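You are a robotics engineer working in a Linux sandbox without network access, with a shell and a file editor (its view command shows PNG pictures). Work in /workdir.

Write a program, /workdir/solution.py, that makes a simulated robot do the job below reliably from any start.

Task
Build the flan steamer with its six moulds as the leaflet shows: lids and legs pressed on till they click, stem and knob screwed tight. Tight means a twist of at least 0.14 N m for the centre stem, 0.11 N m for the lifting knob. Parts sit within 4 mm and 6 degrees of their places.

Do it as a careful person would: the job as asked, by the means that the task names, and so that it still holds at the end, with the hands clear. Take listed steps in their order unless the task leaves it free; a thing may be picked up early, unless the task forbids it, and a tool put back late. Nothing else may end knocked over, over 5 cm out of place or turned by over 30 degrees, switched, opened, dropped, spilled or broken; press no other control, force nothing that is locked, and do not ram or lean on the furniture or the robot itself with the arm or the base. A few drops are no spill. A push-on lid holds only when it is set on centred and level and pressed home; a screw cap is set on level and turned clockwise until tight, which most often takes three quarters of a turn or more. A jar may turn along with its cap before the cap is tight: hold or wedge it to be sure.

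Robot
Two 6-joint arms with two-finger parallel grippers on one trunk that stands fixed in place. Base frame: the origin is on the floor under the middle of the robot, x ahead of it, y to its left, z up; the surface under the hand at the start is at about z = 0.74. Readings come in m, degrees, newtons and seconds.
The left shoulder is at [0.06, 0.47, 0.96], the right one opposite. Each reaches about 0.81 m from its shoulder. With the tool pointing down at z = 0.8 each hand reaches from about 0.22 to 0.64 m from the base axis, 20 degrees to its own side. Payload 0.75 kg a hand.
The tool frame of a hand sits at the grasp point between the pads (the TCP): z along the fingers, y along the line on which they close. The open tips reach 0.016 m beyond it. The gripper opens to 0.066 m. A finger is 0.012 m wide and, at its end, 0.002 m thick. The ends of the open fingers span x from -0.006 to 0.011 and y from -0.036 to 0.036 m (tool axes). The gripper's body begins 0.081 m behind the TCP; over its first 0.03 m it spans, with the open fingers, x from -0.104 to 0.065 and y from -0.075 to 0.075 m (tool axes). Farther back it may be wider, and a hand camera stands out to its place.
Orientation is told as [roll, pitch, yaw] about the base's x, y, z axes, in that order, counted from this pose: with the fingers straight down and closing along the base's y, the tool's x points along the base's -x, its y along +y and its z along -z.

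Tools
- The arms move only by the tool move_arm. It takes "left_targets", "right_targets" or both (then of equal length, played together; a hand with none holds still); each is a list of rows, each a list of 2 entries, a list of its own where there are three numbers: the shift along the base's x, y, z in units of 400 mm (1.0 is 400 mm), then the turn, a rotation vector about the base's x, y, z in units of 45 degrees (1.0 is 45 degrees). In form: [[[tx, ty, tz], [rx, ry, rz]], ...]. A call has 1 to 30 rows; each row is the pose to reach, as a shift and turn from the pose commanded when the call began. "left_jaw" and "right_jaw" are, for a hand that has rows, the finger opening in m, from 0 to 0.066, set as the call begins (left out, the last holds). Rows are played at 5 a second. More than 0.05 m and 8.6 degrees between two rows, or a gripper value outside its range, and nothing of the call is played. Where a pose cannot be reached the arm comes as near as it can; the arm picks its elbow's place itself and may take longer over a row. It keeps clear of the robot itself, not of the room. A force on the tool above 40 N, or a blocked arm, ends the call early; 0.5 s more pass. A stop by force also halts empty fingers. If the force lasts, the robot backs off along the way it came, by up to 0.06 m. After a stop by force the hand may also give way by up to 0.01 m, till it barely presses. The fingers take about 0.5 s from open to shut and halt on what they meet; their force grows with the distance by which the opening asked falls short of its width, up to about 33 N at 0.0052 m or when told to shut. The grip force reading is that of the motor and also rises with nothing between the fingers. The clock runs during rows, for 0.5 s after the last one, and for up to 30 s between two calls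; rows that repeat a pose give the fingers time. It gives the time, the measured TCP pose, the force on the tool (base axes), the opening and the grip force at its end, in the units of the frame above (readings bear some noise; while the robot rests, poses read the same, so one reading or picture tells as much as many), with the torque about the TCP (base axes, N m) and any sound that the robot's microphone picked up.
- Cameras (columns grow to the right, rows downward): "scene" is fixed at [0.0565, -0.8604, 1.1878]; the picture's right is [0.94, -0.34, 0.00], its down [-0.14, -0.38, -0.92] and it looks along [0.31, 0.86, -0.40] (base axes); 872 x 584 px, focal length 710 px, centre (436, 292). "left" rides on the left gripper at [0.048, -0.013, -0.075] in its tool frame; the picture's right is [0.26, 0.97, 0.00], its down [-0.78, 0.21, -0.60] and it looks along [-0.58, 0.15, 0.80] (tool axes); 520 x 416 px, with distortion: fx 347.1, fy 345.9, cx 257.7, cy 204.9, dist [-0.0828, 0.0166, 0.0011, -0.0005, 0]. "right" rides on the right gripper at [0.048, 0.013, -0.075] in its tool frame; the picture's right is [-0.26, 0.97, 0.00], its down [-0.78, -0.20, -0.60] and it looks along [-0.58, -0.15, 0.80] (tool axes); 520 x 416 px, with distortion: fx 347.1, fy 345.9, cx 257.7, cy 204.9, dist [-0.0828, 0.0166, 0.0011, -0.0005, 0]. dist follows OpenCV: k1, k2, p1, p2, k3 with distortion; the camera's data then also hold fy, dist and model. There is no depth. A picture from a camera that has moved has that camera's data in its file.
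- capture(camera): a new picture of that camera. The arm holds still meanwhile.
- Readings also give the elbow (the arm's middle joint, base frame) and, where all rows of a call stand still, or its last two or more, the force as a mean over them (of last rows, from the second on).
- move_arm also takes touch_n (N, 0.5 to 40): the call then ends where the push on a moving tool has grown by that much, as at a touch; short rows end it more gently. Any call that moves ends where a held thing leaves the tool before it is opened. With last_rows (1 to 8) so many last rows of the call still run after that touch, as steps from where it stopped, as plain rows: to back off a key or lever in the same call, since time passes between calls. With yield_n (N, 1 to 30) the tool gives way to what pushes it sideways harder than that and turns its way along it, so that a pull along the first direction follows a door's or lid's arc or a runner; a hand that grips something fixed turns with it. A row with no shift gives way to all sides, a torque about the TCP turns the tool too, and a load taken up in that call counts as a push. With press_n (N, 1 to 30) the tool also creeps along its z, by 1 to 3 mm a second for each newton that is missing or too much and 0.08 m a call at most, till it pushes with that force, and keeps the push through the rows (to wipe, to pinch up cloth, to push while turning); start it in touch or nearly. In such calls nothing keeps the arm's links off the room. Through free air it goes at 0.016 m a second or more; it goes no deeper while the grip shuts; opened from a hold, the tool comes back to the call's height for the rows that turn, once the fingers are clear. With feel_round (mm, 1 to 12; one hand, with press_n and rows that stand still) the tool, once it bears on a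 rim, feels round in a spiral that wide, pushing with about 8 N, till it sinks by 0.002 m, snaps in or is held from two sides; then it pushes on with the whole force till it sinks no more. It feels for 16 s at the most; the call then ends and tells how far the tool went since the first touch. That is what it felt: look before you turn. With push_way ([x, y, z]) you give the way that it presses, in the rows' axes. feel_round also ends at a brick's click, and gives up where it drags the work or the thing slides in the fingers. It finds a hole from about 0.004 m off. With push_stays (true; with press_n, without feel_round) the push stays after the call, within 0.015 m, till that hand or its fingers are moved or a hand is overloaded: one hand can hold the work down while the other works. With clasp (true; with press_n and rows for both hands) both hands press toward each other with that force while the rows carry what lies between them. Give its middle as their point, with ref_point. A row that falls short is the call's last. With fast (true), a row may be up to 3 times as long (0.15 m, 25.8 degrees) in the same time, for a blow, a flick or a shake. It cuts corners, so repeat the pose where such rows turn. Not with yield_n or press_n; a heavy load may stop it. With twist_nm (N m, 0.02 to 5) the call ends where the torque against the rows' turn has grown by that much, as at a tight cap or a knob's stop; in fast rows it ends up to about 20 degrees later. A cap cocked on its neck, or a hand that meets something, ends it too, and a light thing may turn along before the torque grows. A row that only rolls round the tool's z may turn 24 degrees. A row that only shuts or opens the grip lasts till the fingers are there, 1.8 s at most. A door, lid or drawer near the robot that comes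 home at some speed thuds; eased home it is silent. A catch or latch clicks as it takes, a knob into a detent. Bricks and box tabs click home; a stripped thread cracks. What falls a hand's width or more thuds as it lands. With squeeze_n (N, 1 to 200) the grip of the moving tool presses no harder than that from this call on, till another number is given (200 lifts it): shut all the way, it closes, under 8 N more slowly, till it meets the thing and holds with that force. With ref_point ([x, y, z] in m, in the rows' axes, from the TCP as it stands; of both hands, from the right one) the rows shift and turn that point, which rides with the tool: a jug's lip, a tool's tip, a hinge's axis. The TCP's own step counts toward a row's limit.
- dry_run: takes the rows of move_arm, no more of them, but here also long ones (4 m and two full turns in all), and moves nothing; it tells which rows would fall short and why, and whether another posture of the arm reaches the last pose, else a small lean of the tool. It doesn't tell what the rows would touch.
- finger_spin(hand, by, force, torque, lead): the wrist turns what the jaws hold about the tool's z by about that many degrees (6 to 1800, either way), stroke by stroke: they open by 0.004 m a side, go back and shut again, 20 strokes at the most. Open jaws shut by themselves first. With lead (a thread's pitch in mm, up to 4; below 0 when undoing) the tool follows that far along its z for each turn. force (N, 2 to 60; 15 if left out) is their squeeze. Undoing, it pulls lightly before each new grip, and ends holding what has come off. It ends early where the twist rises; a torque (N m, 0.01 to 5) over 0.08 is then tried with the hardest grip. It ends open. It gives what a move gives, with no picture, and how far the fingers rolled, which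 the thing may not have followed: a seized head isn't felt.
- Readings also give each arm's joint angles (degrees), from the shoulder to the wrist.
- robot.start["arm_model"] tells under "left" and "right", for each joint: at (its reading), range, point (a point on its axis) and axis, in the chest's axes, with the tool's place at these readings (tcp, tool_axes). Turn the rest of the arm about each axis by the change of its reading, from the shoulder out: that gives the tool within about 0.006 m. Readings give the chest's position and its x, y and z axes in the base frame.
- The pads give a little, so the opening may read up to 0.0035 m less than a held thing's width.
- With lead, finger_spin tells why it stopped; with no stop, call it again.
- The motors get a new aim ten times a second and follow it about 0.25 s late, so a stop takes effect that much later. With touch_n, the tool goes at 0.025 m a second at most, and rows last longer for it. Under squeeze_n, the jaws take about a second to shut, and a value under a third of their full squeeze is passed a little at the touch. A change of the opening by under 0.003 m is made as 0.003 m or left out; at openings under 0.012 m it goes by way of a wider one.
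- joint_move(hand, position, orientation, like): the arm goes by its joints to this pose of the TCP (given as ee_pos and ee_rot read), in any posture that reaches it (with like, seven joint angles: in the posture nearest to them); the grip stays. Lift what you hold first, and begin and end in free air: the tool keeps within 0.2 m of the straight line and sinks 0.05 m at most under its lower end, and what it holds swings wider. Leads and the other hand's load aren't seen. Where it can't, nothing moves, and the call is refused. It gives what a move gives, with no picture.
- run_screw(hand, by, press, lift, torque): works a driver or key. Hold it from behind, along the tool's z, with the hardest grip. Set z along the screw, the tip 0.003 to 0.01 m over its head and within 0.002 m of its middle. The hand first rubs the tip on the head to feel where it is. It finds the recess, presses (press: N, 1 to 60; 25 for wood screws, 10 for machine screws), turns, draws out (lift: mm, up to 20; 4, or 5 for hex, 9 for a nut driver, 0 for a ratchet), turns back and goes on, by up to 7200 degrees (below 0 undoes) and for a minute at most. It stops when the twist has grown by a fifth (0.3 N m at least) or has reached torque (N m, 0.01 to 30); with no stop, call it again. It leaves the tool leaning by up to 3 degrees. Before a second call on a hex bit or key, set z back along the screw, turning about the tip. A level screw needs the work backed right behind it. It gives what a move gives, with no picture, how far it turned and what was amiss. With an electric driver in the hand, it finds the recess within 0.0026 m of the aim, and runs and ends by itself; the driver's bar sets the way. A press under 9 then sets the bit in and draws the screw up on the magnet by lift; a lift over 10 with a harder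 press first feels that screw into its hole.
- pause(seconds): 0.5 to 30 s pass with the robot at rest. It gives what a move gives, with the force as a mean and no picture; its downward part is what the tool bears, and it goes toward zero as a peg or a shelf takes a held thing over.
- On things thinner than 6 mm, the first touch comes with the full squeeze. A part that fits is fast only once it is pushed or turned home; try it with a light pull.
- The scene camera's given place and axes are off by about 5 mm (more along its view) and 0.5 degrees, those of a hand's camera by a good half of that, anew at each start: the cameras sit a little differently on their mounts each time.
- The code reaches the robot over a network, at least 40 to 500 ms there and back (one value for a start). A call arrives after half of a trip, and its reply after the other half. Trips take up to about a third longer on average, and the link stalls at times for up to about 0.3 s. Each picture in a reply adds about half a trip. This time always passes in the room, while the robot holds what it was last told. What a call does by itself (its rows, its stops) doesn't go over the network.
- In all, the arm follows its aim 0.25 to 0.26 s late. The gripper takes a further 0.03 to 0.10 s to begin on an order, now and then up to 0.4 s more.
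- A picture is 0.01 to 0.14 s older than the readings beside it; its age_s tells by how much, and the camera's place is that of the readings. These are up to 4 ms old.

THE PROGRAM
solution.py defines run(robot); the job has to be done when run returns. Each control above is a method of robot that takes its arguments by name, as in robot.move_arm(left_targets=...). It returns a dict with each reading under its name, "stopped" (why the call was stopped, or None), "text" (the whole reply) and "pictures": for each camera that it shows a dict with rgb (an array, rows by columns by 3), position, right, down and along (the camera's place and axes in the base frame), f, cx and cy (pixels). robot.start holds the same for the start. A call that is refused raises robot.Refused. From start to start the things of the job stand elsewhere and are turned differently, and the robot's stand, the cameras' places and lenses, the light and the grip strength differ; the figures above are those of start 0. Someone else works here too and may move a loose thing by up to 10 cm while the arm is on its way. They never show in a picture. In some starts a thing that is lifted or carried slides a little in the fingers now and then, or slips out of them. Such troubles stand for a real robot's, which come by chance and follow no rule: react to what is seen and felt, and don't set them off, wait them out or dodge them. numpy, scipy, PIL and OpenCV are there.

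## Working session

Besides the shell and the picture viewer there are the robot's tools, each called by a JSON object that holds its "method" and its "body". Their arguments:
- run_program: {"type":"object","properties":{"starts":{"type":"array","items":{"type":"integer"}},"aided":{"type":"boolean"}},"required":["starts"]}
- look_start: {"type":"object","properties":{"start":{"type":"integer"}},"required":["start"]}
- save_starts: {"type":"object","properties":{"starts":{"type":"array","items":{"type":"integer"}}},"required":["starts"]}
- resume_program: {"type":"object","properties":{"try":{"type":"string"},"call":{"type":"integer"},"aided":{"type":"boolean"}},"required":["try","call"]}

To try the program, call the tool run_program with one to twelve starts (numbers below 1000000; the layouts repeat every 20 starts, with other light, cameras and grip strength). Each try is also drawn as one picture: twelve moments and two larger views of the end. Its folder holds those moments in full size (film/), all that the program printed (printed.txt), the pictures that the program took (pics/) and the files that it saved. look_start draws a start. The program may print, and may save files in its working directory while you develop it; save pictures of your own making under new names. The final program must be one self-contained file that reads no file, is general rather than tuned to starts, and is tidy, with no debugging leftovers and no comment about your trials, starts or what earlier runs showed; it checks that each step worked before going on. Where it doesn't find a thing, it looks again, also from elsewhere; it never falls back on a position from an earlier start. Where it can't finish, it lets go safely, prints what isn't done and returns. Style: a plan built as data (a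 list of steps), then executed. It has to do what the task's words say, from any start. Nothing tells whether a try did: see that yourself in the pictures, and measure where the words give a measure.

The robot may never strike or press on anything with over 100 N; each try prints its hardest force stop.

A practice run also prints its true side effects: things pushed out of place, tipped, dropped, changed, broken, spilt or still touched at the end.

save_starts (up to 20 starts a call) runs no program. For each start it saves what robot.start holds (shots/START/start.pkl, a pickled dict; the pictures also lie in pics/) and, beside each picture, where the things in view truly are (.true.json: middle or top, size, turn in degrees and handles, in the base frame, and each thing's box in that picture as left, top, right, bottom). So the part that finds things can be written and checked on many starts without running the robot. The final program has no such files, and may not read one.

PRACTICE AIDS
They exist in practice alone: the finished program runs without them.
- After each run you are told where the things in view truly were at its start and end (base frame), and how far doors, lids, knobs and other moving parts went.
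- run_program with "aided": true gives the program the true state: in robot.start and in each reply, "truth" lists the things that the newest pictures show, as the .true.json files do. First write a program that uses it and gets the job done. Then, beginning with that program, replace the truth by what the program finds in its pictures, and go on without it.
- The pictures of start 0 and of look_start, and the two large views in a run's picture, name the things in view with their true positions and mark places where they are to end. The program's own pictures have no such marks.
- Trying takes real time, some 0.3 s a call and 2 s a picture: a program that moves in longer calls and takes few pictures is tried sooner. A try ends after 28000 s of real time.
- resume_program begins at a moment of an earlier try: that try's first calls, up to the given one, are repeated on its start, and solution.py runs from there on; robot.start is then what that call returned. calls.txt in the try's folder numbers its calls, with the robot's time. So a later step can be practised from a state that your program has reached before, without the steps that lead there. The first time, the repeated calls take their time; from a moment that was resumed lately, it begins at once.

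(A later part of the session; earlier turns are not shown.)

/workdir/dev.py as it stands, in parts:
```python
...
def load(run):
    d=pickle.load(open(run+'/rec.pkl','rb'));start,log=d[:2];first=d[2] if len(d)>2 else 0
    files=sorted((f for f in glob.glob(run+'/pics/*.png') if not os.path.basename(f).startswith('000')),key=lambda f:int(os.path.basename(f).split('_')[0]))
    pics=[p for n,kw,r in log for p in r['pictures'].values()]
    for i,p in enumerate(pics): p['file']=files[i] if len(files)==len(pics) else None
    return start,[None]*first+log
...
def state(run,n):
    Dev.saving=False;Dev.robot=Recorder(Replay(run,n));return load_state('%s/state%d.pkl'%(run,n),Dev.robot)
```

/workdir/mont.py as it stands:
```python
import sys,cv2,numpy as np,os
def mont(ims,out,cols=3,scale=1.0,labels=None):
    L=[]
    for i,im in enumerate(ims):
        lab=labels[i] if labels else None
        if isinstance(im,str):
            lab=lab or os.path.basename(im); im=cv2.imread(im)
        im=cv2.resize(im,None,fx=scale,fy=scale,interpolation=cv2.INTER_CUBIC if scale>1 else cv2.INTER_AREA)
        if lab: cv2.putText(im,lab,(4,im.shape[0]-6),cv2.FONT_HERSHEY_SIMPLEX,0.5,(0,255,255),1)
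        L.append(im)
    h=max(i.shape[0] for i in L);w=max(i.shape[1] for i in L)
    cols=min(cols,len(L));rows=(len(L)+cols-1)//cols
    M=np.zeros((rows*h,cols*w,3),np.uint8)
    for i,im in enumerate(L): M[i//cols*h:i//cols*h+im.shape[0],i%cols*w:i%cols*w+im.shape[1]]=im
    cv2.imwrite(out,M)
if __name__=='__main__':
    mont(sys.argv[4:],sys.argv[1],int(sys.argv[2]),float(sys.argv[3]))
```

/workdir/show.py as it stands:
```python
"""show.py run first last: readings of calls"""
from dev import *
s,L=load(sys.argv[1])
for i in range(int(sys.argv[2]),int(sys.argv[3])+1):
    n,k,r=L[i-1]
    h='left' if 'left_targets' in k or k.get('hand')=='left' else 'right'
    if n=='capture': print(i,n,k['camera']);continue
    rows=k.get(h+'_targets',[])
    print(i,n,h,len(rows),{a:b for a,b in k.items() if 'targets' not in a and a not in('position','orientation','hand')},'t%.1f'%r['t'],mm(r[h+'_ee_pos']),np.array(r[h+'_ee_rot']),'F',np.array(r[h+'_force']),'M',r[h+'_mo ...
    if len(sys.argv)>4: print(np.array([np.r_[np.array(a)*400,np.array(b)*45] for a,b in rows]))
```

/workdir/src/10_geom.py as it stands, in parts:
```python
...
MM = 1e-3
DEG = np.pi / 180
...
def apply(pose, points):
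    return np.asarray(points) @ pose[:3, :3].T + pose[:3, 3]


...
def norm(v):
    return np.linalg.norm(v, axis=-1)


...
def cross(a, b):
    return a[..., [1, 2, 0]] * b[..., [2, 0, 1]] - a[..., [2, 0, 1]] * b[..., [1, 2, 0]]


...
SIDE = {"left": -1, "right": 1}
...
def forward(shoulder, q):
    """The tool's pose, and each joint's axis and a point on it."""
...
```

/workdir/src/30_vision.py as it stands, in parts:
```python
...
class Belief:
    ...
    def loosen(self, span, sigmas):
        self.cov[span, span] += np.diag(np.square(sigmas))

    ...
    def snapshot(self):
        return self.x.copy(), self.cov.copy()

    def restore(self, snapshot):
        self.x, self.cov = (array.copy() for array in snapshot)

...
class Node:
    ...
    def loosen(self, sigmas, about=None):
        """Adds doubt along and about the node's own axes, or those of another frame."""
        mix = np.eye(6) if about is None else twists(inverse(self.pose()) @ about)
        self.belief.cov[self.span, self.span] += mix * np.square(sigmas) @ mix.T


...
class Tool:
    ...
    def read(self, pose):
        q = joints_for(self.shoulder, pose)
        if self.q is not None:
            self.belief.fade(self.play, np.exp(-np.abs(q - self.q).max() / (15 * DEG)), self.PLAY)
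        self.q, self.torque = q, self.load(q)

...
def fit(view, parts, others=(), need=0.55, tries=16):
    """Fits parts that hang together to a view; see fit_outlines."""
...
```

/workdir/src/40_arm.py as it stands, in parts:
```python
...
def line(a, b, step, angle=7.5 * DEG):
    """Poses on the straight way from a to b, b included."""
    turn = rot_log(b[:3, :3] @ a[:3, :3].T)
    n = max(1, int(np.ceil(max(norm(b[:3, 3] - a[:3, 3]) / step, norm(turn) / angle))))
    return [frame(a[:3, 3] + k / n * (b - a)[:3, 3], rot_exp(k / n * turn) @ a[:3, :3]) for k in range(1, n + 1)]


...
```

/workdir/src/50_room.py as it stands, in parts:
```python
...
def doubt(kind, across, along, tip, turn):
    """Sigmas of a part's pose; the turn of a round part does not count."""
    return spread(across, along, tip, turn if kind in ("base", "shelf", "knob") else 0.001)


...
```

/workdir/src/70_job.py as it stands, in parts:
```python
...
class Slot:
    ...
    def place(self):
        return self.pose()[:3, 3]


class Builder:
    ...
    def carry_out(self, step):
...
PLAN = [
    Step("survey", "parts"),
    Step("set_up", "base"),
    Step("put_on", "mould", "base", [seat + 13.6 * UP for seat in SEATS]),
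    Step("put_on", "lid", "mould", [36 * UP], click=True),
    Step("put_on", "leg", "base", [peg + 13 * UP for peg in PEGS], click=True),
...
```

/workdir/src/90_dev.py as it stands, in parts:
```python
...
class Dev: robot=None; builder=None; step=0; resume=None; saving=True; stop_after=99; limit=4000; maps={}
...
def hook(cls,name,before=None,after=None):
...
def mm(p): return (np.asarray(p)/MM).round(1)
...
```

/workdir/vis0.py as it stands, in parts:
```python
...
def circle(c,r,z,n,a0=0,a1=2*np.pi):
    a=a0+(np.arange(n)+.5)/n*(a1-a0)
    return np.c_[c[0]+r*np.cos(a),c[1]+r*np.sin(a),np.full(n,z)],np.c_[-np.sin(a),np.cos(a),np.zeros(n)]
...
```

```bash
cd /workdir; cat > k6.py <<'E'
from dev import *
np.set_printoptions(precision=2,suppress=True,linewidth=200)
D=pickle.load(open('tmp/lags.pkl','rb'))
# final direction of each joint and how far it moved in that direction
rows=[]
for d in D:
    A=d['A'];rest=0
    while rest<len(A)-1 and np.abs(A[-1-rest]-A[-2-rest]).max()<1e-6: rest+=1
    if rest<1 or d['jaw'] is not None or d['F'][2]>7: continue
    pose,ax,pt=forward(np.zeros(3),d['q1']*DEG);Jp=np.cross(ax,pose[:3,3]-pt).T*DEG/MM
    dq=d['q1']-d['q0'];dirs=np.sign(dq);ok=np.ones(6,bool)
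    for j in range(6):
        a=A[:,j]*dirs[j];back=a.max()-a[-1]
        ok[j]=abs(dq[j])>(.35 if j<3 else .6) and back<.02
    rows.append(dict(d,Jp=Jp,dirs=dirs,ok=ok,rest=rest,lag=A[-1]-d['q1']))
good=[r for r in rows if r['ok'][[1,2,4]].all() and r['w']>.027 ]
print(len(rows),len(good))
def feats(r):
    F=np.zeros((6,12));s=r['dirs'];L=r['load']
    F[1,0]=1;F[1,1]=s[1];F[1,2]=L[1]*(s[1]<0);F[1,3]=L[1]*(s[1]>0)
    F[2,4]=1;F[2,5]=s[2];F[2,6]=L[2]*(s[2]<0);F[2,7]=L[2]*(s[2]>0)
    F[4,8]=1;F[4,9]=s[4]
    return F
def inplane(r):
    c,s=np.cos(r['q1'][0]*DEG),np.sin(r['q1'][0]*DEG);return np.array([[c,s,0],[0,0,1]])@r['Jp']
def system(G):
    X=np.vstack([np.vstack([inplane(r)@feats(r),feats(r)[4]*1.0]) for r in G]);y=np.concatenate([np.r_[inplane(r)@r['lag'],r['lag'][4]*1.0] for r in G]);return X,y
X,y=system(good);w=np.ones(len(y))
for _ in range(10):
    c=np.linalg.lstsq(X*w[:,None],y*w,rcond=1e-6)[0];e=y-X@c;w=1/np.sqrt(1+e**2)
print(c);e=e.reshape(-1,3);print('resid radial, z, J5',np.percentile(e,[5,25,50,75,95],axis=0).T)
for run in sorted({r['run'] for r in good}):
    s=''
    for h in SIDE:
        for d2 in (1,-1):
            m=np.array([r['run']==run and r['h']==h and r['dirs'][1]==d2 for r in good])
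            if m.any(): s+=' %s%+d n%2d %s sd%s'%(h[0],d2,m.sum(),np.median(e[m,:2],0).round(1),e[m,:2].std(0).round(1))
    print(run,s)
T=[r for r in rows if r['ok'][0]]
for lo,hi in((.35,3),(3,300)):
  for sg in(-1,1):
    e=np.array([(np.array([-np.sin(r['q1'][0]*DEG),np.cos(r['q1'][0]*DEG),0])@r['Jp']@r['lag']/np.linalg.norm(r['Jp'][:,0])) for r in T if lo<sg*(r['q1']-r['q0'])[0]<hi]);print('J1',lo,sg,len(e),np.percentile(e,[5,25,50,75,95]))
E
python k6.py
```

```text
3267 928
[ 0.07  0.41 -2.43 -0.87 -0.19  0.38 -0.34 -0.26 -0.04  0.2   0.    0.  ]
resid radial, z, J5 [[-1.6  -0.61  0.04  0.58  1.53]
 [-1.81 -0.63 -0.02  0.7   2.1 ]
 [-0.47 -0.15  0.04  0.21  0.5 ]]
0  l+1 n26 [0.3 0.7] sd[0.4 0.7] l-1 n23 [-0.3 -0.3] sd[0.6 0.6] r+1 n19 [0.2 0.2] sd[0.6 0.6] r-1 n23 [ 0.3 -0.2] sd[0.6 0.5]
2  l+1 n28 [ 0.3 -0.1] sd[0.8 1. ] l-1 n20 [0.1 0.4] sd[0.7 1. ] r+1 n14 [-0.4 -0.4] sd[0.4 0.8] r-1 n26 [-0.1  0.2] sd[0.5 0.5]
3  l+1 n22 [ 0.4 -0.5] sd[0.4 0.8] l-1 n19 [ 0.1 -0.7] sd[0.5 0.9] r+1 n18 [ 0.2 -0.4] sd[0.6 0.6] r-1 n22 [-0.  0.] sd[0.5 0.6]
4  l+1 n22 [-1.2 -2. ] sd[0.8 1.6] l-1 n24 [ 0.1 -0.2] sd[1.1 1.3] r+1 n19 [ 0. -1.] sd[0.9 1.2] r-1 n28 [0.3 0.4] sd[1.  1.2]
6  l+1 n25 [-0.   1.1] sd[1.2 1. ] l-1 n26 [-0.8 -0.5] sd[1.2 1.4] r+1 n19 [-0.4 -0.1] sd[1.1 1.1] r-1 n20 [ 0.3 -0.3] sd[0.9 0.7]
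8  l+1 n 3 [-0.6  0. ] sd[0.4 0. ] l-1 n 4 [-0.9 -0.6] sd[0.5 0.1] r+1 n 3 [0.9 0.7] sd[0.5 0.2] r-1 n13 [-0.  -0.7] sd[0.8 0.6]
12  l+1 n24 [-0.8 -0.4] sd[0.9 1.3] l-1 n24 [-0.  1.] sd[0.9 1.5] r+1 n18 [ 0.1 -0. ] sd[0.9 0.9] r-1 n27 [ 0.1 -0.5] sd[0.7 1. ]
14  l+1 n20 [-0.5  0.2] sd[1.2 1.2] l-1 n20 [-0.1  1. ] sd[0.9 1.2] r+1 n21 [-0.1  0.1] sd[0.9 0.9] r-1 n31 [-0.4 -0.1] sd[1.  1.2]
16  l+1 n24 [0.6 0.4] sd[1.2 1.4] l-1 n23 [0.2 0.1] sd[1.  1.5] r+1 n18 [-0.1 -0.3] sd[1.  0.8] r-1 n25 [0.2 0.5] sd[1.  0.9]
17  l+1 n28 [0.3 1.2] sd[1.  1.3] l-1 n27 [-0.1 -0.2] sd[0.9 1.2] r+1 n23 [-0.3 -0. ] sd[0.8 1.2] r-1 n22 [-0.4 -0.8] sd[1.  1.2]
18  l+1 n23 [ 0.1 -0.2] sd[0.7 1.2] l-1 n27 [0.  0.4] sd[0.6 1. ] r+1 n16 [ 0.3 -0.5] sd[0.6 1.7] r-1 n21 [ 0.7 -0. ] sd[0.9 0.6]
J1 0.35 -1 55 [-0.3  -0.2  -0.11 -0.03  0.11]
J1 0.35 1 67 [-0.07  0.05  0.11  0.22  0.34]
J1 3 -1 316 [-0.44 -0.23 -0.12 -0.05  0.13]
J1 3 1 319 [-0.1   0.04  0.13  0.23  0.5 ]
```

```bash
cd /workdir; cat > k7.py <<'E'
import pickle,numpy as np,cv2
from kin import *
exec(open('src/10_geom.py').read())
D=pickle.load(open('tmp/lags.pkl','rb'))
im=np.full((900,1400,3),255,np.uint8)
for k,run in enumerate((0,14,4)):
    S=[d for d in D if d['run']==run and d['h']=='right'][60:260]
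    y0=150+300*k
    for v in(-.4,-.2,0,.2,.4): cv2.line(im,(0,int(y0-v*250)),(1400,int(y0-v*250)),(200,200,200))
    for i,d in enumerate(S):
        pose,ax,pt=forward(np.zeros(3),d['q1']*DEG);Jp=np.cross(ax,pose[:3,3]-pt).T
        e=Jp[:,0]@Jp@(d['A'][-1]-d['q1'])/(Jp[:,0]@Jp[:,0]);dq=d['q1'][0]-d['q0'][0]
        col=(0,0,255) if dq>.05 else (255,0,0) if dq<-.05 else (0,160,0)
        cv2.circle(im,(i*7,int(y0-e*250)),5 if abs(dq)>3 else 2,col,-1)
cv2.imwrite('tmp/a.png',im)
for run in sorted({d['run'] for d in D}):
    S=[d for d in D if d['run']==run and d['jaw'] is not None and d['jaw']>.01 and np.abs(d['A'][-1]-d['A'][0]).max()<1e-6 and d['z']>.86]
    print(run,len(S),np.array([d['q1']-d['q0'] for d in S]).std(0).round(3))
E
python k7.py
```

```text
0 25 [0.115 0.212 0.202 0.1   0.23  0.096]
2 25 [0.073 0.252 0.13  0.117 0.113 0.113]
3 25 [0.06  0.231 0.157 0.104 0.143 0.144]
4 26 [0.043 0.237 0.199 0.237 0.152 0.297]
6 26 [0.072 0.263 0.199 0.14  0.216 0.108]
8 7 [0.076 0.242 0.502 0.065 0.437 0.188]
12 25 [0.12  0.24  0.204 0.132 0.194 0.168]
14 24 [0.028 0.205 0.162 0.153 0.086 0.208]
16 25 [0.091 0.248 0.184 0.105 0.215 0.097]
17 29 [0.083 0.255 0.255 0.101 0.252 0.176]
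18 19 [0.125 0.298 0.197 0.159 0.121 0.171]
```

View /workdir/tmp/a.png

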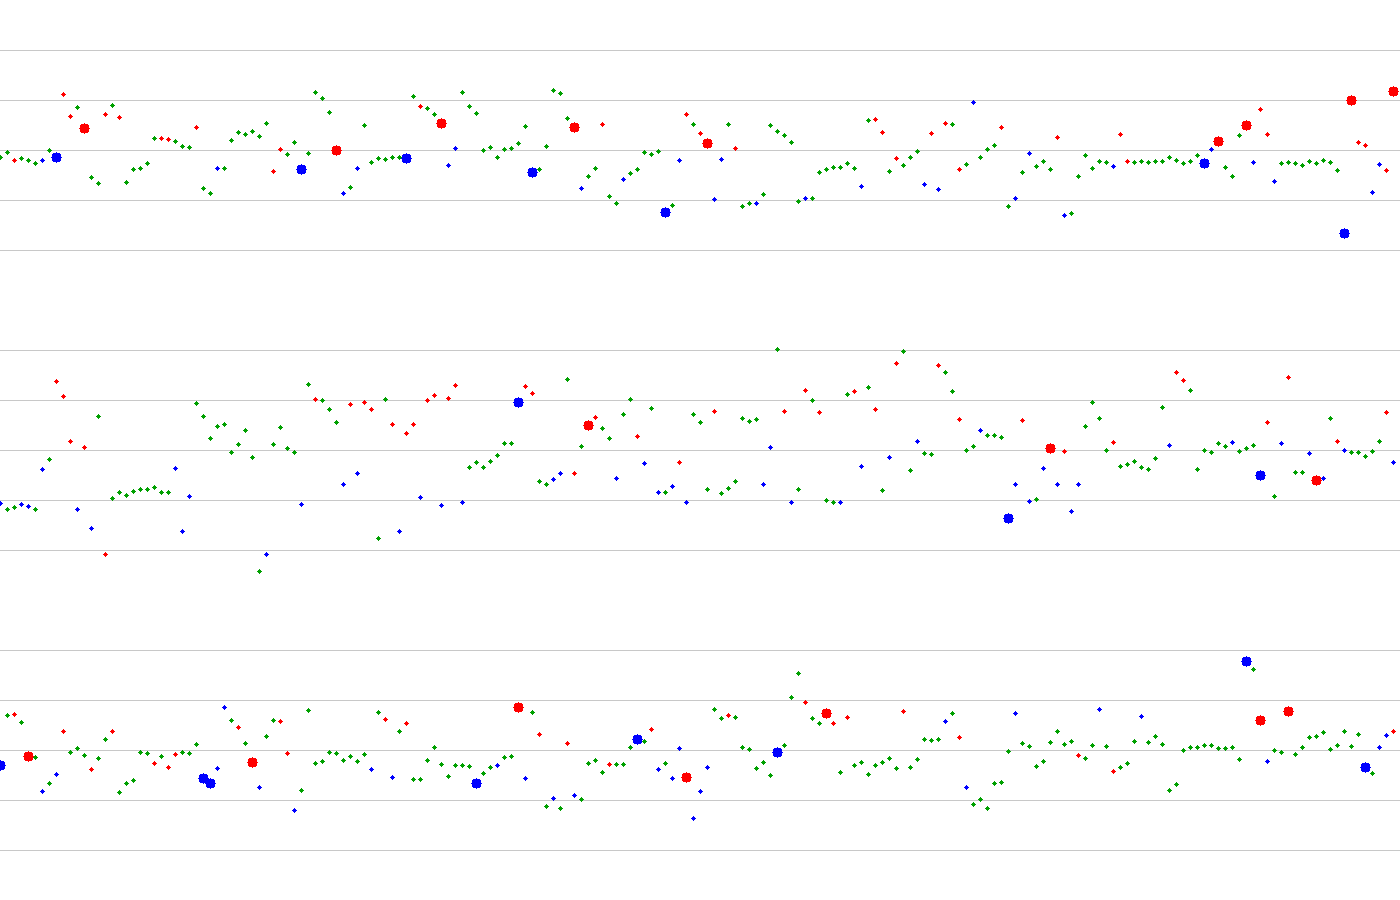

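```bash
cd /workdir; cat > k7.py <<'E'
import pickle,numpy as np,cv2
exec(open('src/10_geom.py').read())
D=pickle.load(open('tmp/lags.pkl','rb'))
im=np.full((900,1400,3),255,np.uint8)
for k,run in enumerate((16,14,6)):
    S=[d for d in D if d['run']==run and d['h']=='right' and d['F'][2]<7]
    y0=150+300*k
    for v in(-.4,-.2,0,.2,.4): cv2.line(im,(0,int(y0-v*250)),(1400,int(y0-v*250)),(200,200,200))
    for i,d in enumerate(S):
        pose,ax,pt=forward(np.zeros(3),d['q1']*DEG);Jp=np.cross(ax,pose[:3,3]-pt).T
        e=Jp[:,0]@Jp@(d['A'][-1]-d['q1'])/(Jp[:,0]@Jp[:,0]);dq=d['q1'][0]-d['q0'][0]
        if abs(dq)>.06: cv2.circle(im,(int(d['q1'][0]*19+50),int(y0-e*250)),4 if abs(dq)>3 else 2,(0,0,255) if dq>0 else (255,0,0),-1)
cv2.imwrite('tmp/a.png',im)
S=[d for d in D if d['run']==14 and d['h']=='right']
print(np.array([np.abs(np.array(d['ja'])[[0,1,3,4,5,6]])-np.abs(d['q1']) for d in S]).std(0),S[5]['ja'],S[5]['q1'])
E
python k7.py
```

```text
[0.03296542 0.10668854 0.20680502 0.04858619 0.12802917 0.07333252] [40.6, -3.1, 0.0, 105.9, 6.6, 84.9, 39.6] [ 40.64410801  -3.13496093 106.00882095   6.53504756  84.76930468
  39.71253039]
```

View /workdir/tmp/a.png

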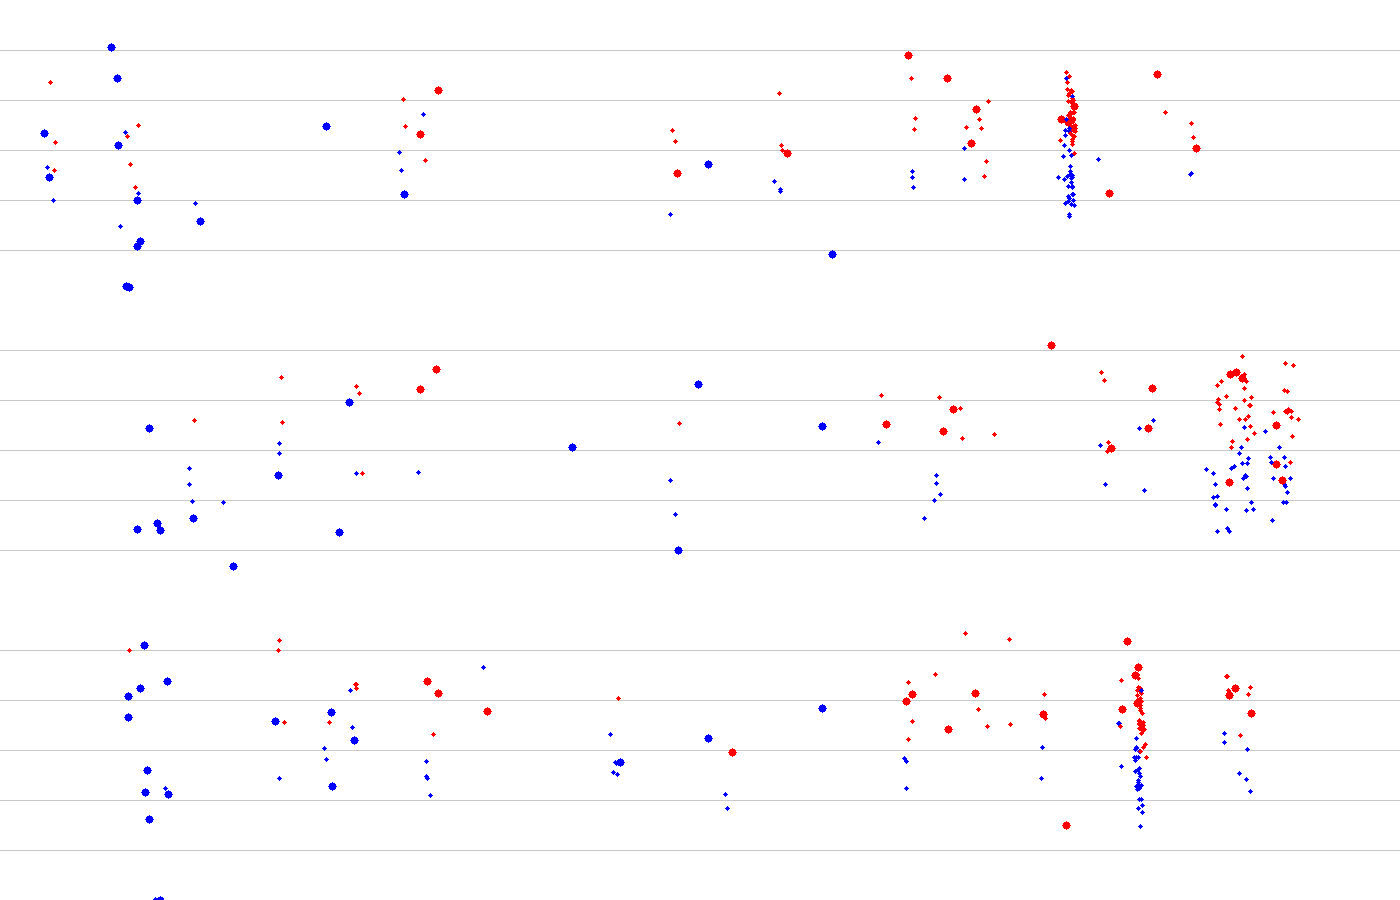

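```bash
cd /workdir; cat > k7.py <<'E'
import pickle,numpy as np,cv2
exec(open('src/10_geom.py').read())
D=pickle.load(open('tmp/lags.pkl','rb'))
R=[]
for d in D:
    pose,ax,pt=forward(np.zeros(3),d['q1']*DEG);Jp=np.cross(ax,pose[:3,3]-pt).T
    e=Jp[:,0]@Jp@(d['A'][-1]-d['q1'])/(Jp[:,0]@Jp[:,0]);dq=d['q1'][0]-d['q0'][0]
    mv=norm(pose[:3,3]-forward(np.zeros(3),d['q0']*DEG)[0][:3,3])/MM
    a=d['A'][:,0]*np.sign(dq)
    R.append((d['run']*2+(d['h']=='left'),e-.12*np.sign(dq),abs(dq)>.08 and d['F'][2]<6 and a.max()-a[-1]<.02,mv,dq,len(d['A'])))
R=np.array(R,float)
for lo,hi in((0,3),(3,12),(12,60),(60,900)):
  for plo,phi in((0,12),(12,60),(60,900)):
    m=(R[1:,0]==R[:-1,0])&(R[1:,2]>0)&(R[:-1,2]>0)&(R[1:,3]>=lo)&(R[1:,3]<hi)&(R[:-1,3]>=plo)&(R[:-1,3]<phi)
    if m.sum()>8:
        a,b=R[:-1,1][m],R[1:,1][m];print('this',lo,hi,'prev',plo,phi,m.sum(),'sd prev %.2f this %.2f corr %.2f'%(a.std(),b.std(),np.corrcoef(a,b)[0,1]))
for run in sorted(set(R[:,0]//2)):
    print(int(run),['%.2f'%R[(R[:,0]//2==run)&(R[:,2]>0)&(R[:,3]>=lo)&(R[:,3]<hi),1].std() for lo,hi in((0,3),(3,12),(12,60),(60,900))],end='; ')
E
python k7.py 2>/dev/null
```

```text
this 0 3 prev 0 12 156 sd prev 0.10 this 0.10 corr 0.62
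this 0 3 prev 12 60 52 sd prev 0.11 this 0.10 corr 0.68
this 3 12 prev 0 12 105 sd prev 0.10 this 0.09 corr 0.43
this 3 12 prev 12 60 29 sd prev 0.10 this 0.10 corr 0.48
this 12 60 prev 0 12 13 sd prev 0.14 this 0.10 corr -0.12
this 12 60 prev 12 60 13 sd prev 0.14 this 0.16 corr 0.70
this 12 60 prev 60 900 229 sd prev 0.15 this 0.10 corr 0.40
this 60 900 prev 0 12 30 sd prev 0.26 this 0.15 corr -0.37
this 60 900 prev 12 60 92 sd prev 0.13 this 0.19 corr -0.00
this 60 900 prev 60 900 76 sd prev 0.17 this 0.15 corr 0.02
0 ['0.09', '0.11', '0.08', '0.11']; 2 ['0.05', '0.09', '0.06', '0.10']; 3 ['0.09', '0.08', '0.07', '0.11']; 4 ['0.11', '0.13', '0.11', '0.22']; 6 ['0.16', '0.10', '0.16', '0.28']; 8 ['0.03', '0.00', '0.03', '0.19']; 12 ['0.08', '0.07', '0.11', '0.18']; 14 ['0.11', '0.09', '0.11', '0.26']; 16 ['0.11', '0.08', '0.10', '0.21']; 17 ['0.13', '0.13', '0.14', '0.19']; 18 ['0.07', '0.07', '0.07', '0.09']; 
```

```bash
cd /workdir; for s in 0 2 3 4 6 12 14 16 17 18; do awk -v s=$s '/s0\.1 /{ if ($7<0.56) {print s": "$0; getline; print s": "$0}}' runs/027_start$s/log.txt; done | cut -c1-100; echo; grep -n -B42 -m1 "lid does not go in" runs/027_start17/log.txt | grep -v "sight base" | cut -c1-110
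```

```text
0:  472  885s    sight lid 1 s0.1 0.32 [ 2.1 -0.1 30.3]
0:  472  885s    sight lid 1 s3.0 0.59 [ 1.1 -0.4 30.5]
0:  477  893s    sight lid 1 s0.1 0.43 [ 1.1 -0.4 30.5]
0:  477  893s    sight lid 1 s3.0 0.64 [ 0.4 -0.6 29.9]
2:  138  277s    sight lid 1 s0.1 0.51 [ 4.5 -0.1 28.9]
2:  138  277s    sight lid 1 s3.0 0.80 [ 4.4  0.1 26.9]
2:  301  517s    sight leg 1 s0.1 0.45 [ 2.7  0.3 68.3]
2:  301  517s    sight leg 1 s3.0 0.74 [ 4.8  0.1 68.6]
4:  261  445s    sight leg 1 s0.1 0.13 [ 2.5  0.1 66.4]
4:  261  445s    sight leg 1 s3.0 0.21 [ 2.5  0.1 66.4]
6:  334  673s    sight stem 1 s0.1 0.40 [ 12.   -0.1 128.2]
6:  334  673s    sight stem 1 s3.0 0.70 [ 17.1   0.7 127.5]
14:   55  131s    sight base 1 s0.1 0.19 [ 5.6  0.  32.9]
14:   55  131s    sight base 1 s3.0 0.33 [ 5.6  0.  32.9]
14:  205  360s    sight lid 1 s0.1 0.35 [ 2.6  0.2 29.6]
14:  205  360s    sight lid 1 s3.0 0.45 [ 2.6  0.2 29.6]
14:  207  363s    sight lid 1 s0.1 0.38 [ 2.6  0.2 29.6]
14:  207  363s    sight lid 1 s3.0 0.43 [ 2.6  0.2 29.6]
14:  227  386s    sight lid 1 s0.1 0.17 [ 2.6  0.2 29.6]
14:  227  386s    sight lid 1 s3.0 0.77 [-0.1 -0.  26.4]
14:  293  474s    sight leg 1 s0.1 0.45 [ 4.5  0.  62.1]
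14:  293  474s    sight leg 1 s3.0 0.72 [ 4.   1.  61.9]
14:  304  488s    sight leg 1 s0.1 0.16 [ 4.2  1.  62. ]
14:  304  488s    sight leg 1 s3.0 -0.18 [ 4.2  1.  62. ]
14:  313  501s    sight leg 1 s0.1 0.18 [ 4.2  1.  62. ]
14:  313  501s    sight leg 1 s3.0 0.09 [ 4.2  1.  62. ]
14:  322  514s    sight leg 1 s0.1 0.16 [ 4.2  1.  62. ]
14:  322  514s    sight leg 1 s3.0 0.23 [ 4.2  1.  62. ]
14:  329  524s    sight leg 1 s0.1 0.12 [ 4.2  1.  62. ]
14:  329  524s    sight leg 1 s3.0 0.11 [ 4.2  1.  62. ]
14:  336  533s    sight leg 1 s0.1 0.13 [ 4.2  1.  62. ]
14:  336  533s    sight leg 1 s3.0 0.07 [ 4.2  1.  62. ]
16:   53  131s    sight base 1 s0.1 0.21 [11.7 -0.  34. ]
16:   53  131s    sight base 1 s3.0 0.79 [14.1  0.1 40.1]
16:  356  595s    sight stem 1 s0.1 0.54 [  3.2   0.3 129.7]
16:  356  595s    sight stem 1 s3.0 0.12 [  3.5   0.1 129.1]
16:  368  614s    sight stem 1 s0.1 0.37 [  3.1   0.3 129.9]
16:  368  614s    sight stem 1 s3.0 0.59 [  7.3   0.7 129.8]
16:  529  916s    sight lid 1 s0.1 0.44 [ 4.3 -0.  30.6]
16:  529  916s    sight lid 1 s3.0 0.70 [ 3.4 -0.1 26.7]
17:  152  277s    sight lid 1 s0.1 0.37 [ 2.9 -0.1 29.8]
17:  152  277s    sight lid 1 s3.0 0.74 [ 4.1 -0.2 29.8]
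17:  205  358s    sight lid 1 s0.1 0.47 [ 3.3 -0.2 28.9]
17:  205  358s    sight lid 1 s3.0 0.73 [ 4.1 -0.3 28.9]
17:  214  370s    sight lid 1 s0.1 0.45 [ 4.1 -0.3 28.9]
17:  214  370s    sight lid 1 s3.0 0.75 [ 5.  -0.2 28.8]
17:  221  379s    sight lid 1 s0.1 0.48 [ 4.9 -0.2 28.7]
17:  221  379s    sight lid 1 s3.0 0.73 [ 5.6 -0.3 28.7]
17:  230  392s    sight lid 1 s0.1 0.54 [ 6.2 -0.3 28.6]
17:  230  392s    sight lid 1 s3.0 0.74 [ 6.6 -0.4 28.6]
17:  557  951s    sight lid 1 s0.1 0.32 [ 2.7 -0.1 29.3]
17:  557  951s    sight lid 1 s3.0 0.49 [ 2.7 -0.1 29.3]
17:  562  959s    sight lid 1 s0.1 0.32 [ 2.7 -0.1 29.3]
17:  562  959s    sight lid 1 s3.0 0.53 [ 3.5 -0.7 31.8]
17:  571  971s    sight lid 1 s0.1 0.48 [ 3.5 -0.7 31.8]
17:  571  971s    sight lid 1 s3.0 0.80 [ 3.3 -0.6 29.1]
17:  579  982s    sight lid 1 s0.1 0.31 [ 3.3 -0.6 29.1]
17:  579  982s    sight lid 1 s3.0 0.71 [ 4.6 -0.7 28.9]
17:  599 1006s    sight lid 1 s0.1 0.21 [ 4.6 -0.7 28.9]
17:  599 1006s    sight lid 1 s3.0 0.49 [ 4.6 -0.7 28.9]
17:  601 1010s    sight lid 1 s0.1 0.26 [ 4.6 -0.7 28.9]
17:  601 1010s    sight lid 1 s3.0 0.43 [ 4.6 -0.7 28.9]
17:  608 1019s    sight lid 1 s0.1 0.41 [ 4.6 -0.7 28.9]
17:  608 1019s    sight lid 1 s3.0 0.69 [ 5.2  0.1 27.5]

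94- 173  311s  insert [383.7 -22.5 788.6] yaw 75 lean -0
95- 175  314s    sight lid 1 s0.1 0.76 [ 2.5  0.1 28.1]
97- 177  317s    sight lid 1 s0.1 0.73 [ 2.5  0.2 28.1]
99- 179  320s   settled [-0.1 -0.4 -0.3] q [53 49 58  2 73 -2]
100- 180  321s   in [-0.5 -0.2  1.4] tilt 0.2 push 5.1
101- 181  322s    bear 6 push 11.1 z 817.4
102- 182  323s    bear 9 push 15.6 z 817.3
103- 183  324s    bear 12 push 15.7 z 817.3
104- 184  325s    bear 15 push 19.9 z 817.2
105-  #185 move_arm   heard: snap
106- 185  326s    bear 18 push 19.8 z 816.3
107- 190  337s take lid left [356.8 249.1 744.1] yaw -45 lean -0
108- 192  341s    sight lid 1 s3.0 0.86 [357.1 249.3 744. ]
109- 194  343s    sight lid 1 s0.7 0.90 [357.  249.4 743.9]
110- 195  345s   settled [ 0.4 -0.4 -0.2] q [-37  26 115   2  40   5]
111- 196  346s   closed 15.8
112- 197  348s  insert [382.9  66.7 788.3] yaw -45 lean -0
113- 199  351s    sight lid 1 s0.1 0.72 [ 3.3 -0.2 28.9]
115- 201  353s    sight lid 1 s0.1 0.72 [ 3.3 -0.2 28.9]
117- 202  355s   settled [ 0.  -0.1  0.5] q [-52  42  71   2  68   6]
118- 205  358s    sight lid 1 s0.1 0.47 [ 3.3 -0.2 28.9]
119- 205  358s    sight lid 1 s3.0 0.73 [ 4.1 -0.3 28.9]
121- 211  366s   settled [-0.5 -0.3 -0.3] q [-52  41  74   1  64   6]
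122- 214  370s    sight lid 1 s0.1 0.45 [ 4.1 -0.3 28.9]
123- 214  370s    sight lid 1 s3.0 0.75 [ 5.  -0.2 28.8]
125- 215  372s   settled [-0.6  0.3  0.4] q [-51  38  78   1  60   6]
126- 218  375s    sight lid 1 s0.1 0.74 [ 4.9 -0.2 28.7]
128- 218  375s   settled [-0.7  0.   1.2] q [-52  39  77   1  60   6]
129- 221  379s    sight lid 1 s0.1 0.48 [ 4.9 -0.2 28.7]
130- 221  379s    sight lid 1 s3.0 0.73 [ 5.6 -0.3 28.7]
132- 222  381s   settled [ 0.6 -0.2  0.1] q [-51  38  79   1  58   7]
133- 225  384s    sight lid 1 s0.1 0.61 [ 5.9 -0.2 28.6]
135- 226  386s   settled [-0.4 -0.2  0.9] q [-51  38  80   1  57   7]
136:put_on lid: the lid does not go in
```

```bash
cd /workdir; r=runs/027_start17; python mont.py tmp/a.png 3 0.9 $r/v0201.jpg $r/v0205.jpg $r/v0221.jpg $r/v0557.jpg  $r/v0571.jpg runs/027_start0/v0472.jpg; python show.py $r 201 205 | cut -c1-200; awk '$1>=548 && $1<=566' $r/log.txt | cut -c1-100;  awk '$1>=466 && $1<=480' runs/027_start0/log.txt | cut -c1-100
```

```text
201 capture left
202 move_arm left 3 {} t355.1 [385.3  66.1 825.9] [  1.7   0.9 -58.3] F [ 0.9 -2.1  2.1] M [0.14, 0.08, 0.0] w15.8 q [52 42 71 -2 68 -6]
203 move_arm left 6 {} t356.9 [385.9  65.5 820.6] [  1.7   0.6 -58.1] F [ 0.5 -2.3  4.3] M [0.24, 0.21, -0.01] w15.8 q [52 42 71 -2 67 -6]
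204 move_arm left 3 {} t358.1 [386.3  65.6 827.3] [  1.6   0.8 -58.1] F [ 1.7 -3.4 -3.3] M [0.01, -0.03, 0.01] w15.8 q [52 42 71 -2 68 -6]
205 capture left
 548  940s    sight lid 1 s0.1 0.66 [ 2.7 -0.1 29.3]
 548  940s    sight base 16 s2.0 0.78 [356.2  16.2 739. ]
 554  948s   settled [0.7 0.  0.6] q [-52  38  65   2  79  18]
 557  951s    sight lid 1 s0.1 0.32 [ 2.7 -0.1 29.3]
 557  951s    sight lid 1 s3.0 0.49 [ 2.7 -0.1 29.3]
 557  951s    sight base 16 s2.0 0.73 [356.1  16.2 739. ]
 559  956s   settled [-0.  -0.5  0.6] q [-52  38  65   1  79  18]
 562  959s    sight lid 1 s0.1 0.32 [ 2.7 -0.1 29.3]
 562  959s    sight lid 1 s3.0 0.53 [ 3.5 -0.7 31.8]
 562  959s    sight base 16 s2.0 0.80 [356.2  16.  738.9]
 467  878s    sight lid 1 s0.1 0.71 [ 2.1 -0.1 30.3]
 467  878s    sight base 15 s2.0 0.75 [300.8 -20.6 737.9]
 469  882s   settled [-0.6  0.3 -0.2] q [-58  37  67  -2  75  -1]
 472  885s    sight lid 1 s0.1 0.32 [ 2.1 -0.1 30.3]
 472  885s    sight lid 1 s3.0 0.59 [ 1.1 -0.4 30.5]
 472  885s    sight base 15 s2.0 0.77 [300.6 -20.6 737.9]
 474  890s   settled [-0.3  0.  -1.2] q [-58  40  61  -2  81  -1]
 477  893s    sight lid 1 s0.1 0.43 [ 1.1 -0.4 30.5]
 477  893s    sight lid 1 s3.0 0.64 [ 0.4 -0.6 29.9]
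 477  893s    sight base 15 s2.0 0.81 [300.5 -20.4 738. ]
 478  897s   settled [-0.   0.6 -0.8] q [-58  40  60  -2  82  -1]
```

View /workdir/tmp/a.png

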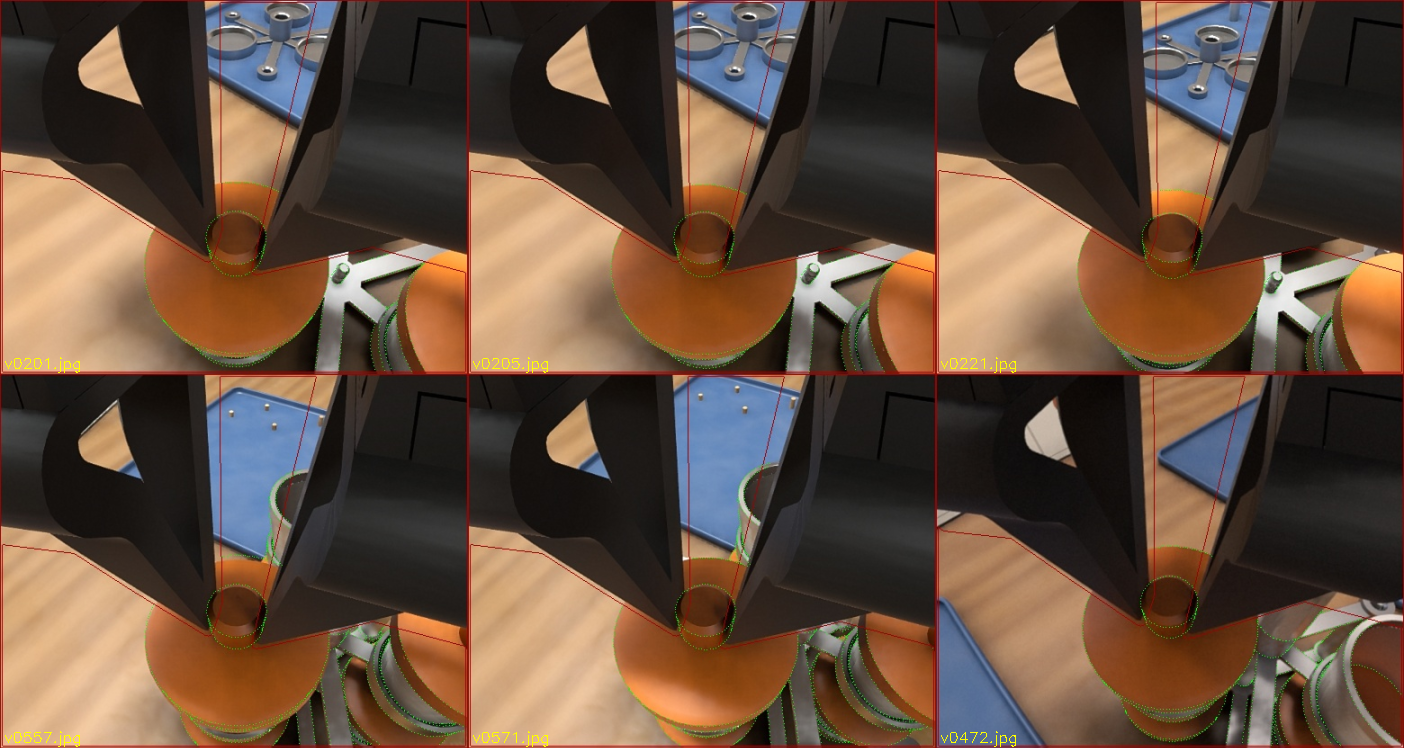

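```bash
cd /workdir; cat > l1.py <<'E'
from dev import *
np.set_printoptions(precision=1,suppress=True,linewidth=200)
out=[];view_n=[0]
def after(r,b,view,without=None):
    a=b.arm
    if a.load is None or a.load.kind!='lid': return
    view_n[0]+=1
    if view_n[0]>2: return
    R=a.pose()[:3,:3];res=[]
    for part,sig,h in((b.slot.carrier,doubt('mould',1,.3,.5,1),42),(a.load,doubt('lid',1.5,1.5,3,1),0)):
        k=b.belief.snapshot();p0=apply(part.pose(),(0,0,h*MM))-a.pose()[:3,3];z0=part.pose()[:3,2];part.loosen(sig)
        s=fit(view,[part],b.room.parts,.3);res.append('%.2f %s t%s'%(s or 0,mm((apply(part.pose(),(0,0,h*MM))-a.pose()[:3,3]-p0)@R),((part.pose()[:3,2]-z0)@R/DEG)[:2]));b.belief.restore(k)
    out.append('   M '+res[0]+' L '+res[1])
hook(Builder,'sight_steamer',after=after)
def ins(b,slot): view_n[0]=0
def done(r,b,slot):
    if b.arm.load.kind=='lid': print(run[-2:],Dev.robot.n,b.arm.hand[0],'looks',view_n[0],*out[:2],'IN',mm((b.arm.load.place()-r.place())@b.arm.pose()[:3,:3]),file=sys.stderr)
    out.clear()
hook(Builder,'insert',ins,done)
for s in sys.argv[1:]:
    run='runs/027_start'+s
    for l in open(run+'/log.txt'):
        if '===== put_on lid' in l:
            b=state(run,int(l.split()[0]))
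            with contextlib.redirect_stdout(None):
                try: b.carry_out(PLAN[Dev.step])
                except (KeyboardInterrupt,Trouble) as e: print(e,file=sys.stderr)
E
python l1.py 17 0 3 2>&1 | cut -c1-200
```

```text
17 159 l looks 3    M 0.00 [0. 0. 0.] t[0. 0.] L 0.59 [-0.   0.   0.6] t[ 2.1 -0.4]    M 0.00 [0. 0. 0.] t[0. 0.] L 0.75 [-0. -0.  0.] t[0.  0.1] IN [-0.2 -0.1 -1.1]
17 180 r looks 2    M 1.00 [-2.  -1.1 -0.1] t[-0.4 -0.2] L 0.76 [-0.  0.  0.] t[ 0.1 -0.2]    M 0.00 [0. 0. 0.] t[0. 0.] L 0.73 [ 0.  0. -0.] t[ 0.1 -0.1] IN [ 0.4  0.3 -1.4]
17 235 l looks 2    M 0.00 [0. 0. 0.] t[0. 0.] L 0.72 [-0.  0.  0.] t[0.  0.1]    M 0.00 [0. 0. 0.] t[0. 0.] L 0.72 [-0.  0.  0.] t[ 0.  -0.1] IN [-2.4  0.2 -2.9]
17 528 r looks 2    M 0.44 [1.7 2.9 0. ] t[0.3 0.5] L 0.46 [0.2 0.1 0.4] t[1.6 2.7]    M 0.00 [0. 0. 0.] t[0. 0.] L 0.71 [-0.   0.   0.1] t[ 0.1 -0.1] IN [-0.9  0.  -0.9]
17 583 l looks 6    M 0.81 [ 0.   0.1 -0. ] t[-0.  0.] L 0.71 [-0. -0.  0.] t[0.1 0.2]    M 0.00 [0. 0. 0.] t[0. 0.] L 0.66 [-0. -0. -0.] t[0.2 0.2] IN [-2.5 -1.3 -3.5]
17 611 l looks 3    M 0.90 [ 1.3  0.  -0.1] t[-0.3  0.2] L 0.55 [2.5 1.6 1.4] t[ 0.4 -2.3]    M 0.00 [0. 0. 0.] t[0. 0.] L 0.50 [ 1.6  1.9 -0.8] t[ 5.2 -3.7] IN [ 0.8 -0.3 -1.5]
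17 647 r looks 3    M 1.00 [-0.8 -0.6 -0. ] t[-0.1 -0.1] L 0.76 [-0.  -0.   0.1] t[0.2 0. ]    M 0.00 [0. 0. 0.] t[0. 0.] L 0.73 [-0.  -0.   0.1] t[0.1 0.1] IN [-0.3  0.3 -1. ]
t0 138 r looks 2    M 0.62 [0.7 1.  0. ] t[0.1 0.2] L 0.69 [-0.1  0.   0.1] t[ 0.4 -0.4]    M 0.00 [0. 0. 0.] t[0. 0.] L 0.69 [-0.   0.   0.1] t[ 0.2 -0. ] IN [ 0.8 -0.7 -0.9]
t0 162 l looks 2    M 0.00 [0. 0. 0.] t[0. 0.] L 0.71 [-0.   0.   0.1] t[0.2 0.1]    M 0.00 [0. 0. 0.] t[0. 0.] L 0.71 [ 0.  -0.  -0.1] t[0.1 0.1] IN [-0.4  0.3 -1.3]
t0 183 r looks 2    M 0.00 [0. 0. 0.] t[0. 0.] L 0.82 [-0.1  0.   0.2] t[ 0.2 -0.2]    M 0.00 [0. 0. 0.] t[0. 0.] L 0.79 [-0.   0.   0.1] t[ 0.1 -0.2] IN [-0.6  0.2 -1.1]
t0 483 l looks 5    M 0.00 [0. 0. 0.] t[0. 0.] L 0.65 [-0.1  0.   0.2] t[ 0.3 -0.3]    M 0.00 [0. 0. 0.] t[0. 0.] L 0.70 [-0.1  0.   0.1] t[ 0.2 -0.2] IN [-1.1  0.3 -1.9]
t0 506 r looks 2    M 0.69 [0.7 0.9 0. ] t[0.1 0.1] L 0.75 [-0.1 -0.   0.2] t[ 0.3 -0.1]    M 0.00 [0. 0. 0.] t[0. 0.] L 0.72 [-0.1 -0.   0.1] t[0.2 0. ] IN [-0.3 -0.6 -0.4]
t0 530 l looks 2    M 1.00 [-1.3  0.1 -0. ] t[-0.1 -0.1] L 0.76 [-0.1  0.   0.1] t[ 0.3 -0.1]    M 0.00 [0. 0. 0.] t[0. 0.] L 0.74 [-0.   0.   0.1] t[-0.1 -0.1] IN [-1.2 -0.2 -1.6]
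t3 119 r looks 2    M 0.00 [0. 0. 0.] t[0. 0.] L 0.81 [ 0. -0.  0.] t[-0.   0.1]    M 0.00 [0. 0. 0.] t[0. 0.] L 0.81 [-0.  0.  0.] t[ 0.  -0.1] IN [-0.7  0.4 -1.3]
t3 139 l looks 2    M 1.00 [-0.1 -0.  -0. ] t[-0.1 -0. ] L 0.79 [-0.   0.   0.1] t[0.1 0.1]    M 0.00 [0. 0. 0.] t[0. 0.] L 0.79 [-0.  0.  0.] t[ 0.1 -0. ] IN [-1.4 -0.5 -0.6]
t3 159 r looks 2    M 0.00 [0. 0. 0.] t[0. 0.] L 0.75 [-0.  -0.   0.1] t[0.2 0.1]    M 0.00 [0. 0. 0.] t[0. 0.] L 0.76 [-0.  -0.   0.1] t[0.1 0.2] IN [-0.3  0.8 -0.9]
t3 419 l looks 2    M 0.96 [-0.   0.   0.1] t[ 0.1 -0.1] L 0.77 [-0. -0.  0.] t[0.  0.1]    M 0.00 [0. 0. 0.] t[0. 0.] L 0.76 [-0.  0.  0.] t[ 0.  -0.1] IN [-0.6 -0.2 -3.2]
t3 443 r looks 2    M 0.00 [0. 0. 0.] t[0. 0.] L 0.79 [ 0.  0. -0.] t[-0.1 -0.2]    M 0.00 [0. 0. 0.] t[0. 0.] L 0.80 [-0.  0.  0.] t[ 0.  -0.2] IN [-0.3  0.5 -0.8]
t3 475 l looks 3    M 0.85 [ 0. -0.  0.] t[ 0.1 -0.1] L 0.76 [-0.  0.  0.] t[ 0.  -0.1]    M 0.00 [0. 0. 0.] t[0. 0.] L 0.65 [-0.   0.   0.1] t[0.4 0. ] IN [-1.1  0.1 -1.4]
```

```bash
cd /workdir; cat > k8.py <<'E'
exec(open('k6.py').read().split('good=')[0])
for r in rows:
    r['mv']=norm(forward(np.zeros(3),r['q1']*DEG)[0][:3,3]-forward(np.zeros(3),r['q0']*DEG)[0][:3,3])/MM
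    w=r['w']/MM;r['kind']='mould' if 49<w<53.2 else 'lid' if 15<w<17 else 'leg' if 11<w<13 else 'heavy' if w<6 or 20<w<21.9 else 'stem' if 22<w<23.1 else 'knob' if 38<w<38.8 else 'none'
    r['rad']=norm(forward(np.zeros(3),r['q1']*DEG)[0][:2,3])
KS=['mould','lid','leg','stem','knob']
def feats(r):
    F=np.zeros((6,20));s=r['dirs'];L=r['load']
    for j,o in((1,0),(2,4)): k=o+2*int(s[j]>0);F[j,k]=1;F[j,k+1]=L[j]
    F[4,8+int(s[4]>0)]=1
    if r['kind'] in KS: F[1,10+KS.index(r['kind'])+5*int(s[1]>0)]=r['rad']
    return F
def inplane(r):
    c,s=np.cos(r['q1'][0]*DEG),np.sin(r['q1'][0]*DEG);return np.array([[c,s,0],[0,0,1]])@r['Jp']
def system(G):
    X=np.vstack([np.vstack([inplane(r)@feats(r),feats(r)[4]*2.0]) for r in G]);y=np.concatenate([np.r_[inplane(r)@r['lag'],r['lag'][4]*2.0] for r in G]);return X,y
for lo,hi in((3,70),(70,999)):
    good=[r for r in rows if r['ok'][[1,2,4]].all() and r['kind']!='heavy' and lo<r['mv']<hi and r['q1'][2]>33]
    X,y=system(good);w=np.ones(len(y))
    for _ in range(10):
        c=np.linalg.lstsq(X*w[:,None],y*w,rcond=1e-6)[0];e=y-X@c;w=1/np.sqrt(1+e**2)
    e=e.reshape(-1,3);print(lo,hi,len(good),'J2 up',c[:2],'down',c[2:4],'J3 -',c[4:6],'+',c[6:8],'J5',c[8:10],'\n kinds up',c[10:15],'down',c[15:])
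    for d2 in(1,-1):
        m=np.array([r['dirs'][1]==d2 for r in good]);print(' J2 dir',d2,m.sum(),'sd',e[m].std(0),'L',np.percentile([r['load'][1:3] for r in good],[5,95],axis=0).T.ravel())
        print('   per run',*[np.median(e[m&np.array([r['run']==run for r in good]),:2],0).round(1) for run in (0,2,3,4,6,12,14,16,17,18)])
E
python k8.py
```

```text
3 70 817 J2 up [-0.48 -2.26] down [ 0.41 -0.76] J3 - [-0.45 -0.64] + [ 0.23 -0.39] J5 [-0.23  0.19] 
 kinds up [-0.27  0.02 -0.15 -0.25 -0.05] down [-0.1   0.03 -0.05 -0.13 -0.32]
 J2 dir 1 410 sd [0.9  1.33 0.63] L [0.63 1.16 0.31 0.53]
   per run [0.3 0.6] [ 0.  -0.4] [ 0.3 -0.5] [-0.7 -1.2] [-0.1  0.5] [-0.3 -0. ] [ 0.  -0.1] [-0.  -0.2] [0.  0.8] [ 0.3 -0.3]
 J2 dir -1 407 sd [0.85 1.15 0.61] L [0.63 1.16 0.31 0.53]
   per run [ 0.3 -0.3] [0.  0.5] [ 0.  -0.3] [0.5 0.3] [-0.4 -0.5] [0.1 0.3] [-0.4  0.1] [0.1 0.4] [-0.4 -0.8] [0.3 0.1]
70 999 375 J2 up [-0.32 -2.4 ] down [ 0.45 -0.8 ] J3 - [-0.37 -0.84] + [ 0.09 -0.09] J5 [-0.17  0.21] 
 kinds up [ 0.47 -0.    0.   -0.46 -0.08] down [-0.19 -0.   -0.04  0.    0.05]
 J2 dir 1 193 sd [1.02 1.13 0.59] L [0.41 1.09 0.35 0.52]
   per run [0.3 0.4] [ 0.1 -0.1] [ 0.1 -0.5] [-0.1 -0.6] [0.1 0.9] [ 0.2 -0.1] [-0.5  0.3] [ 0.6 -0.1] [-0.2  0.1] [ 0.  -0.1]
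 J2 dir -1 182 sd [1.02 0.91 0.43] L [0.41 1.09 0.35 0.52]
   per run [-0.2 -0.3] [-0.2  0.1] [ 0.2 -0. ] [-0.3 -0.2] [ 0.1 -0.1] [-0.1  0. ] [-0.4  0.1] [0.4 0.7] [-0.1  0.1] [-0.   0.2]
```

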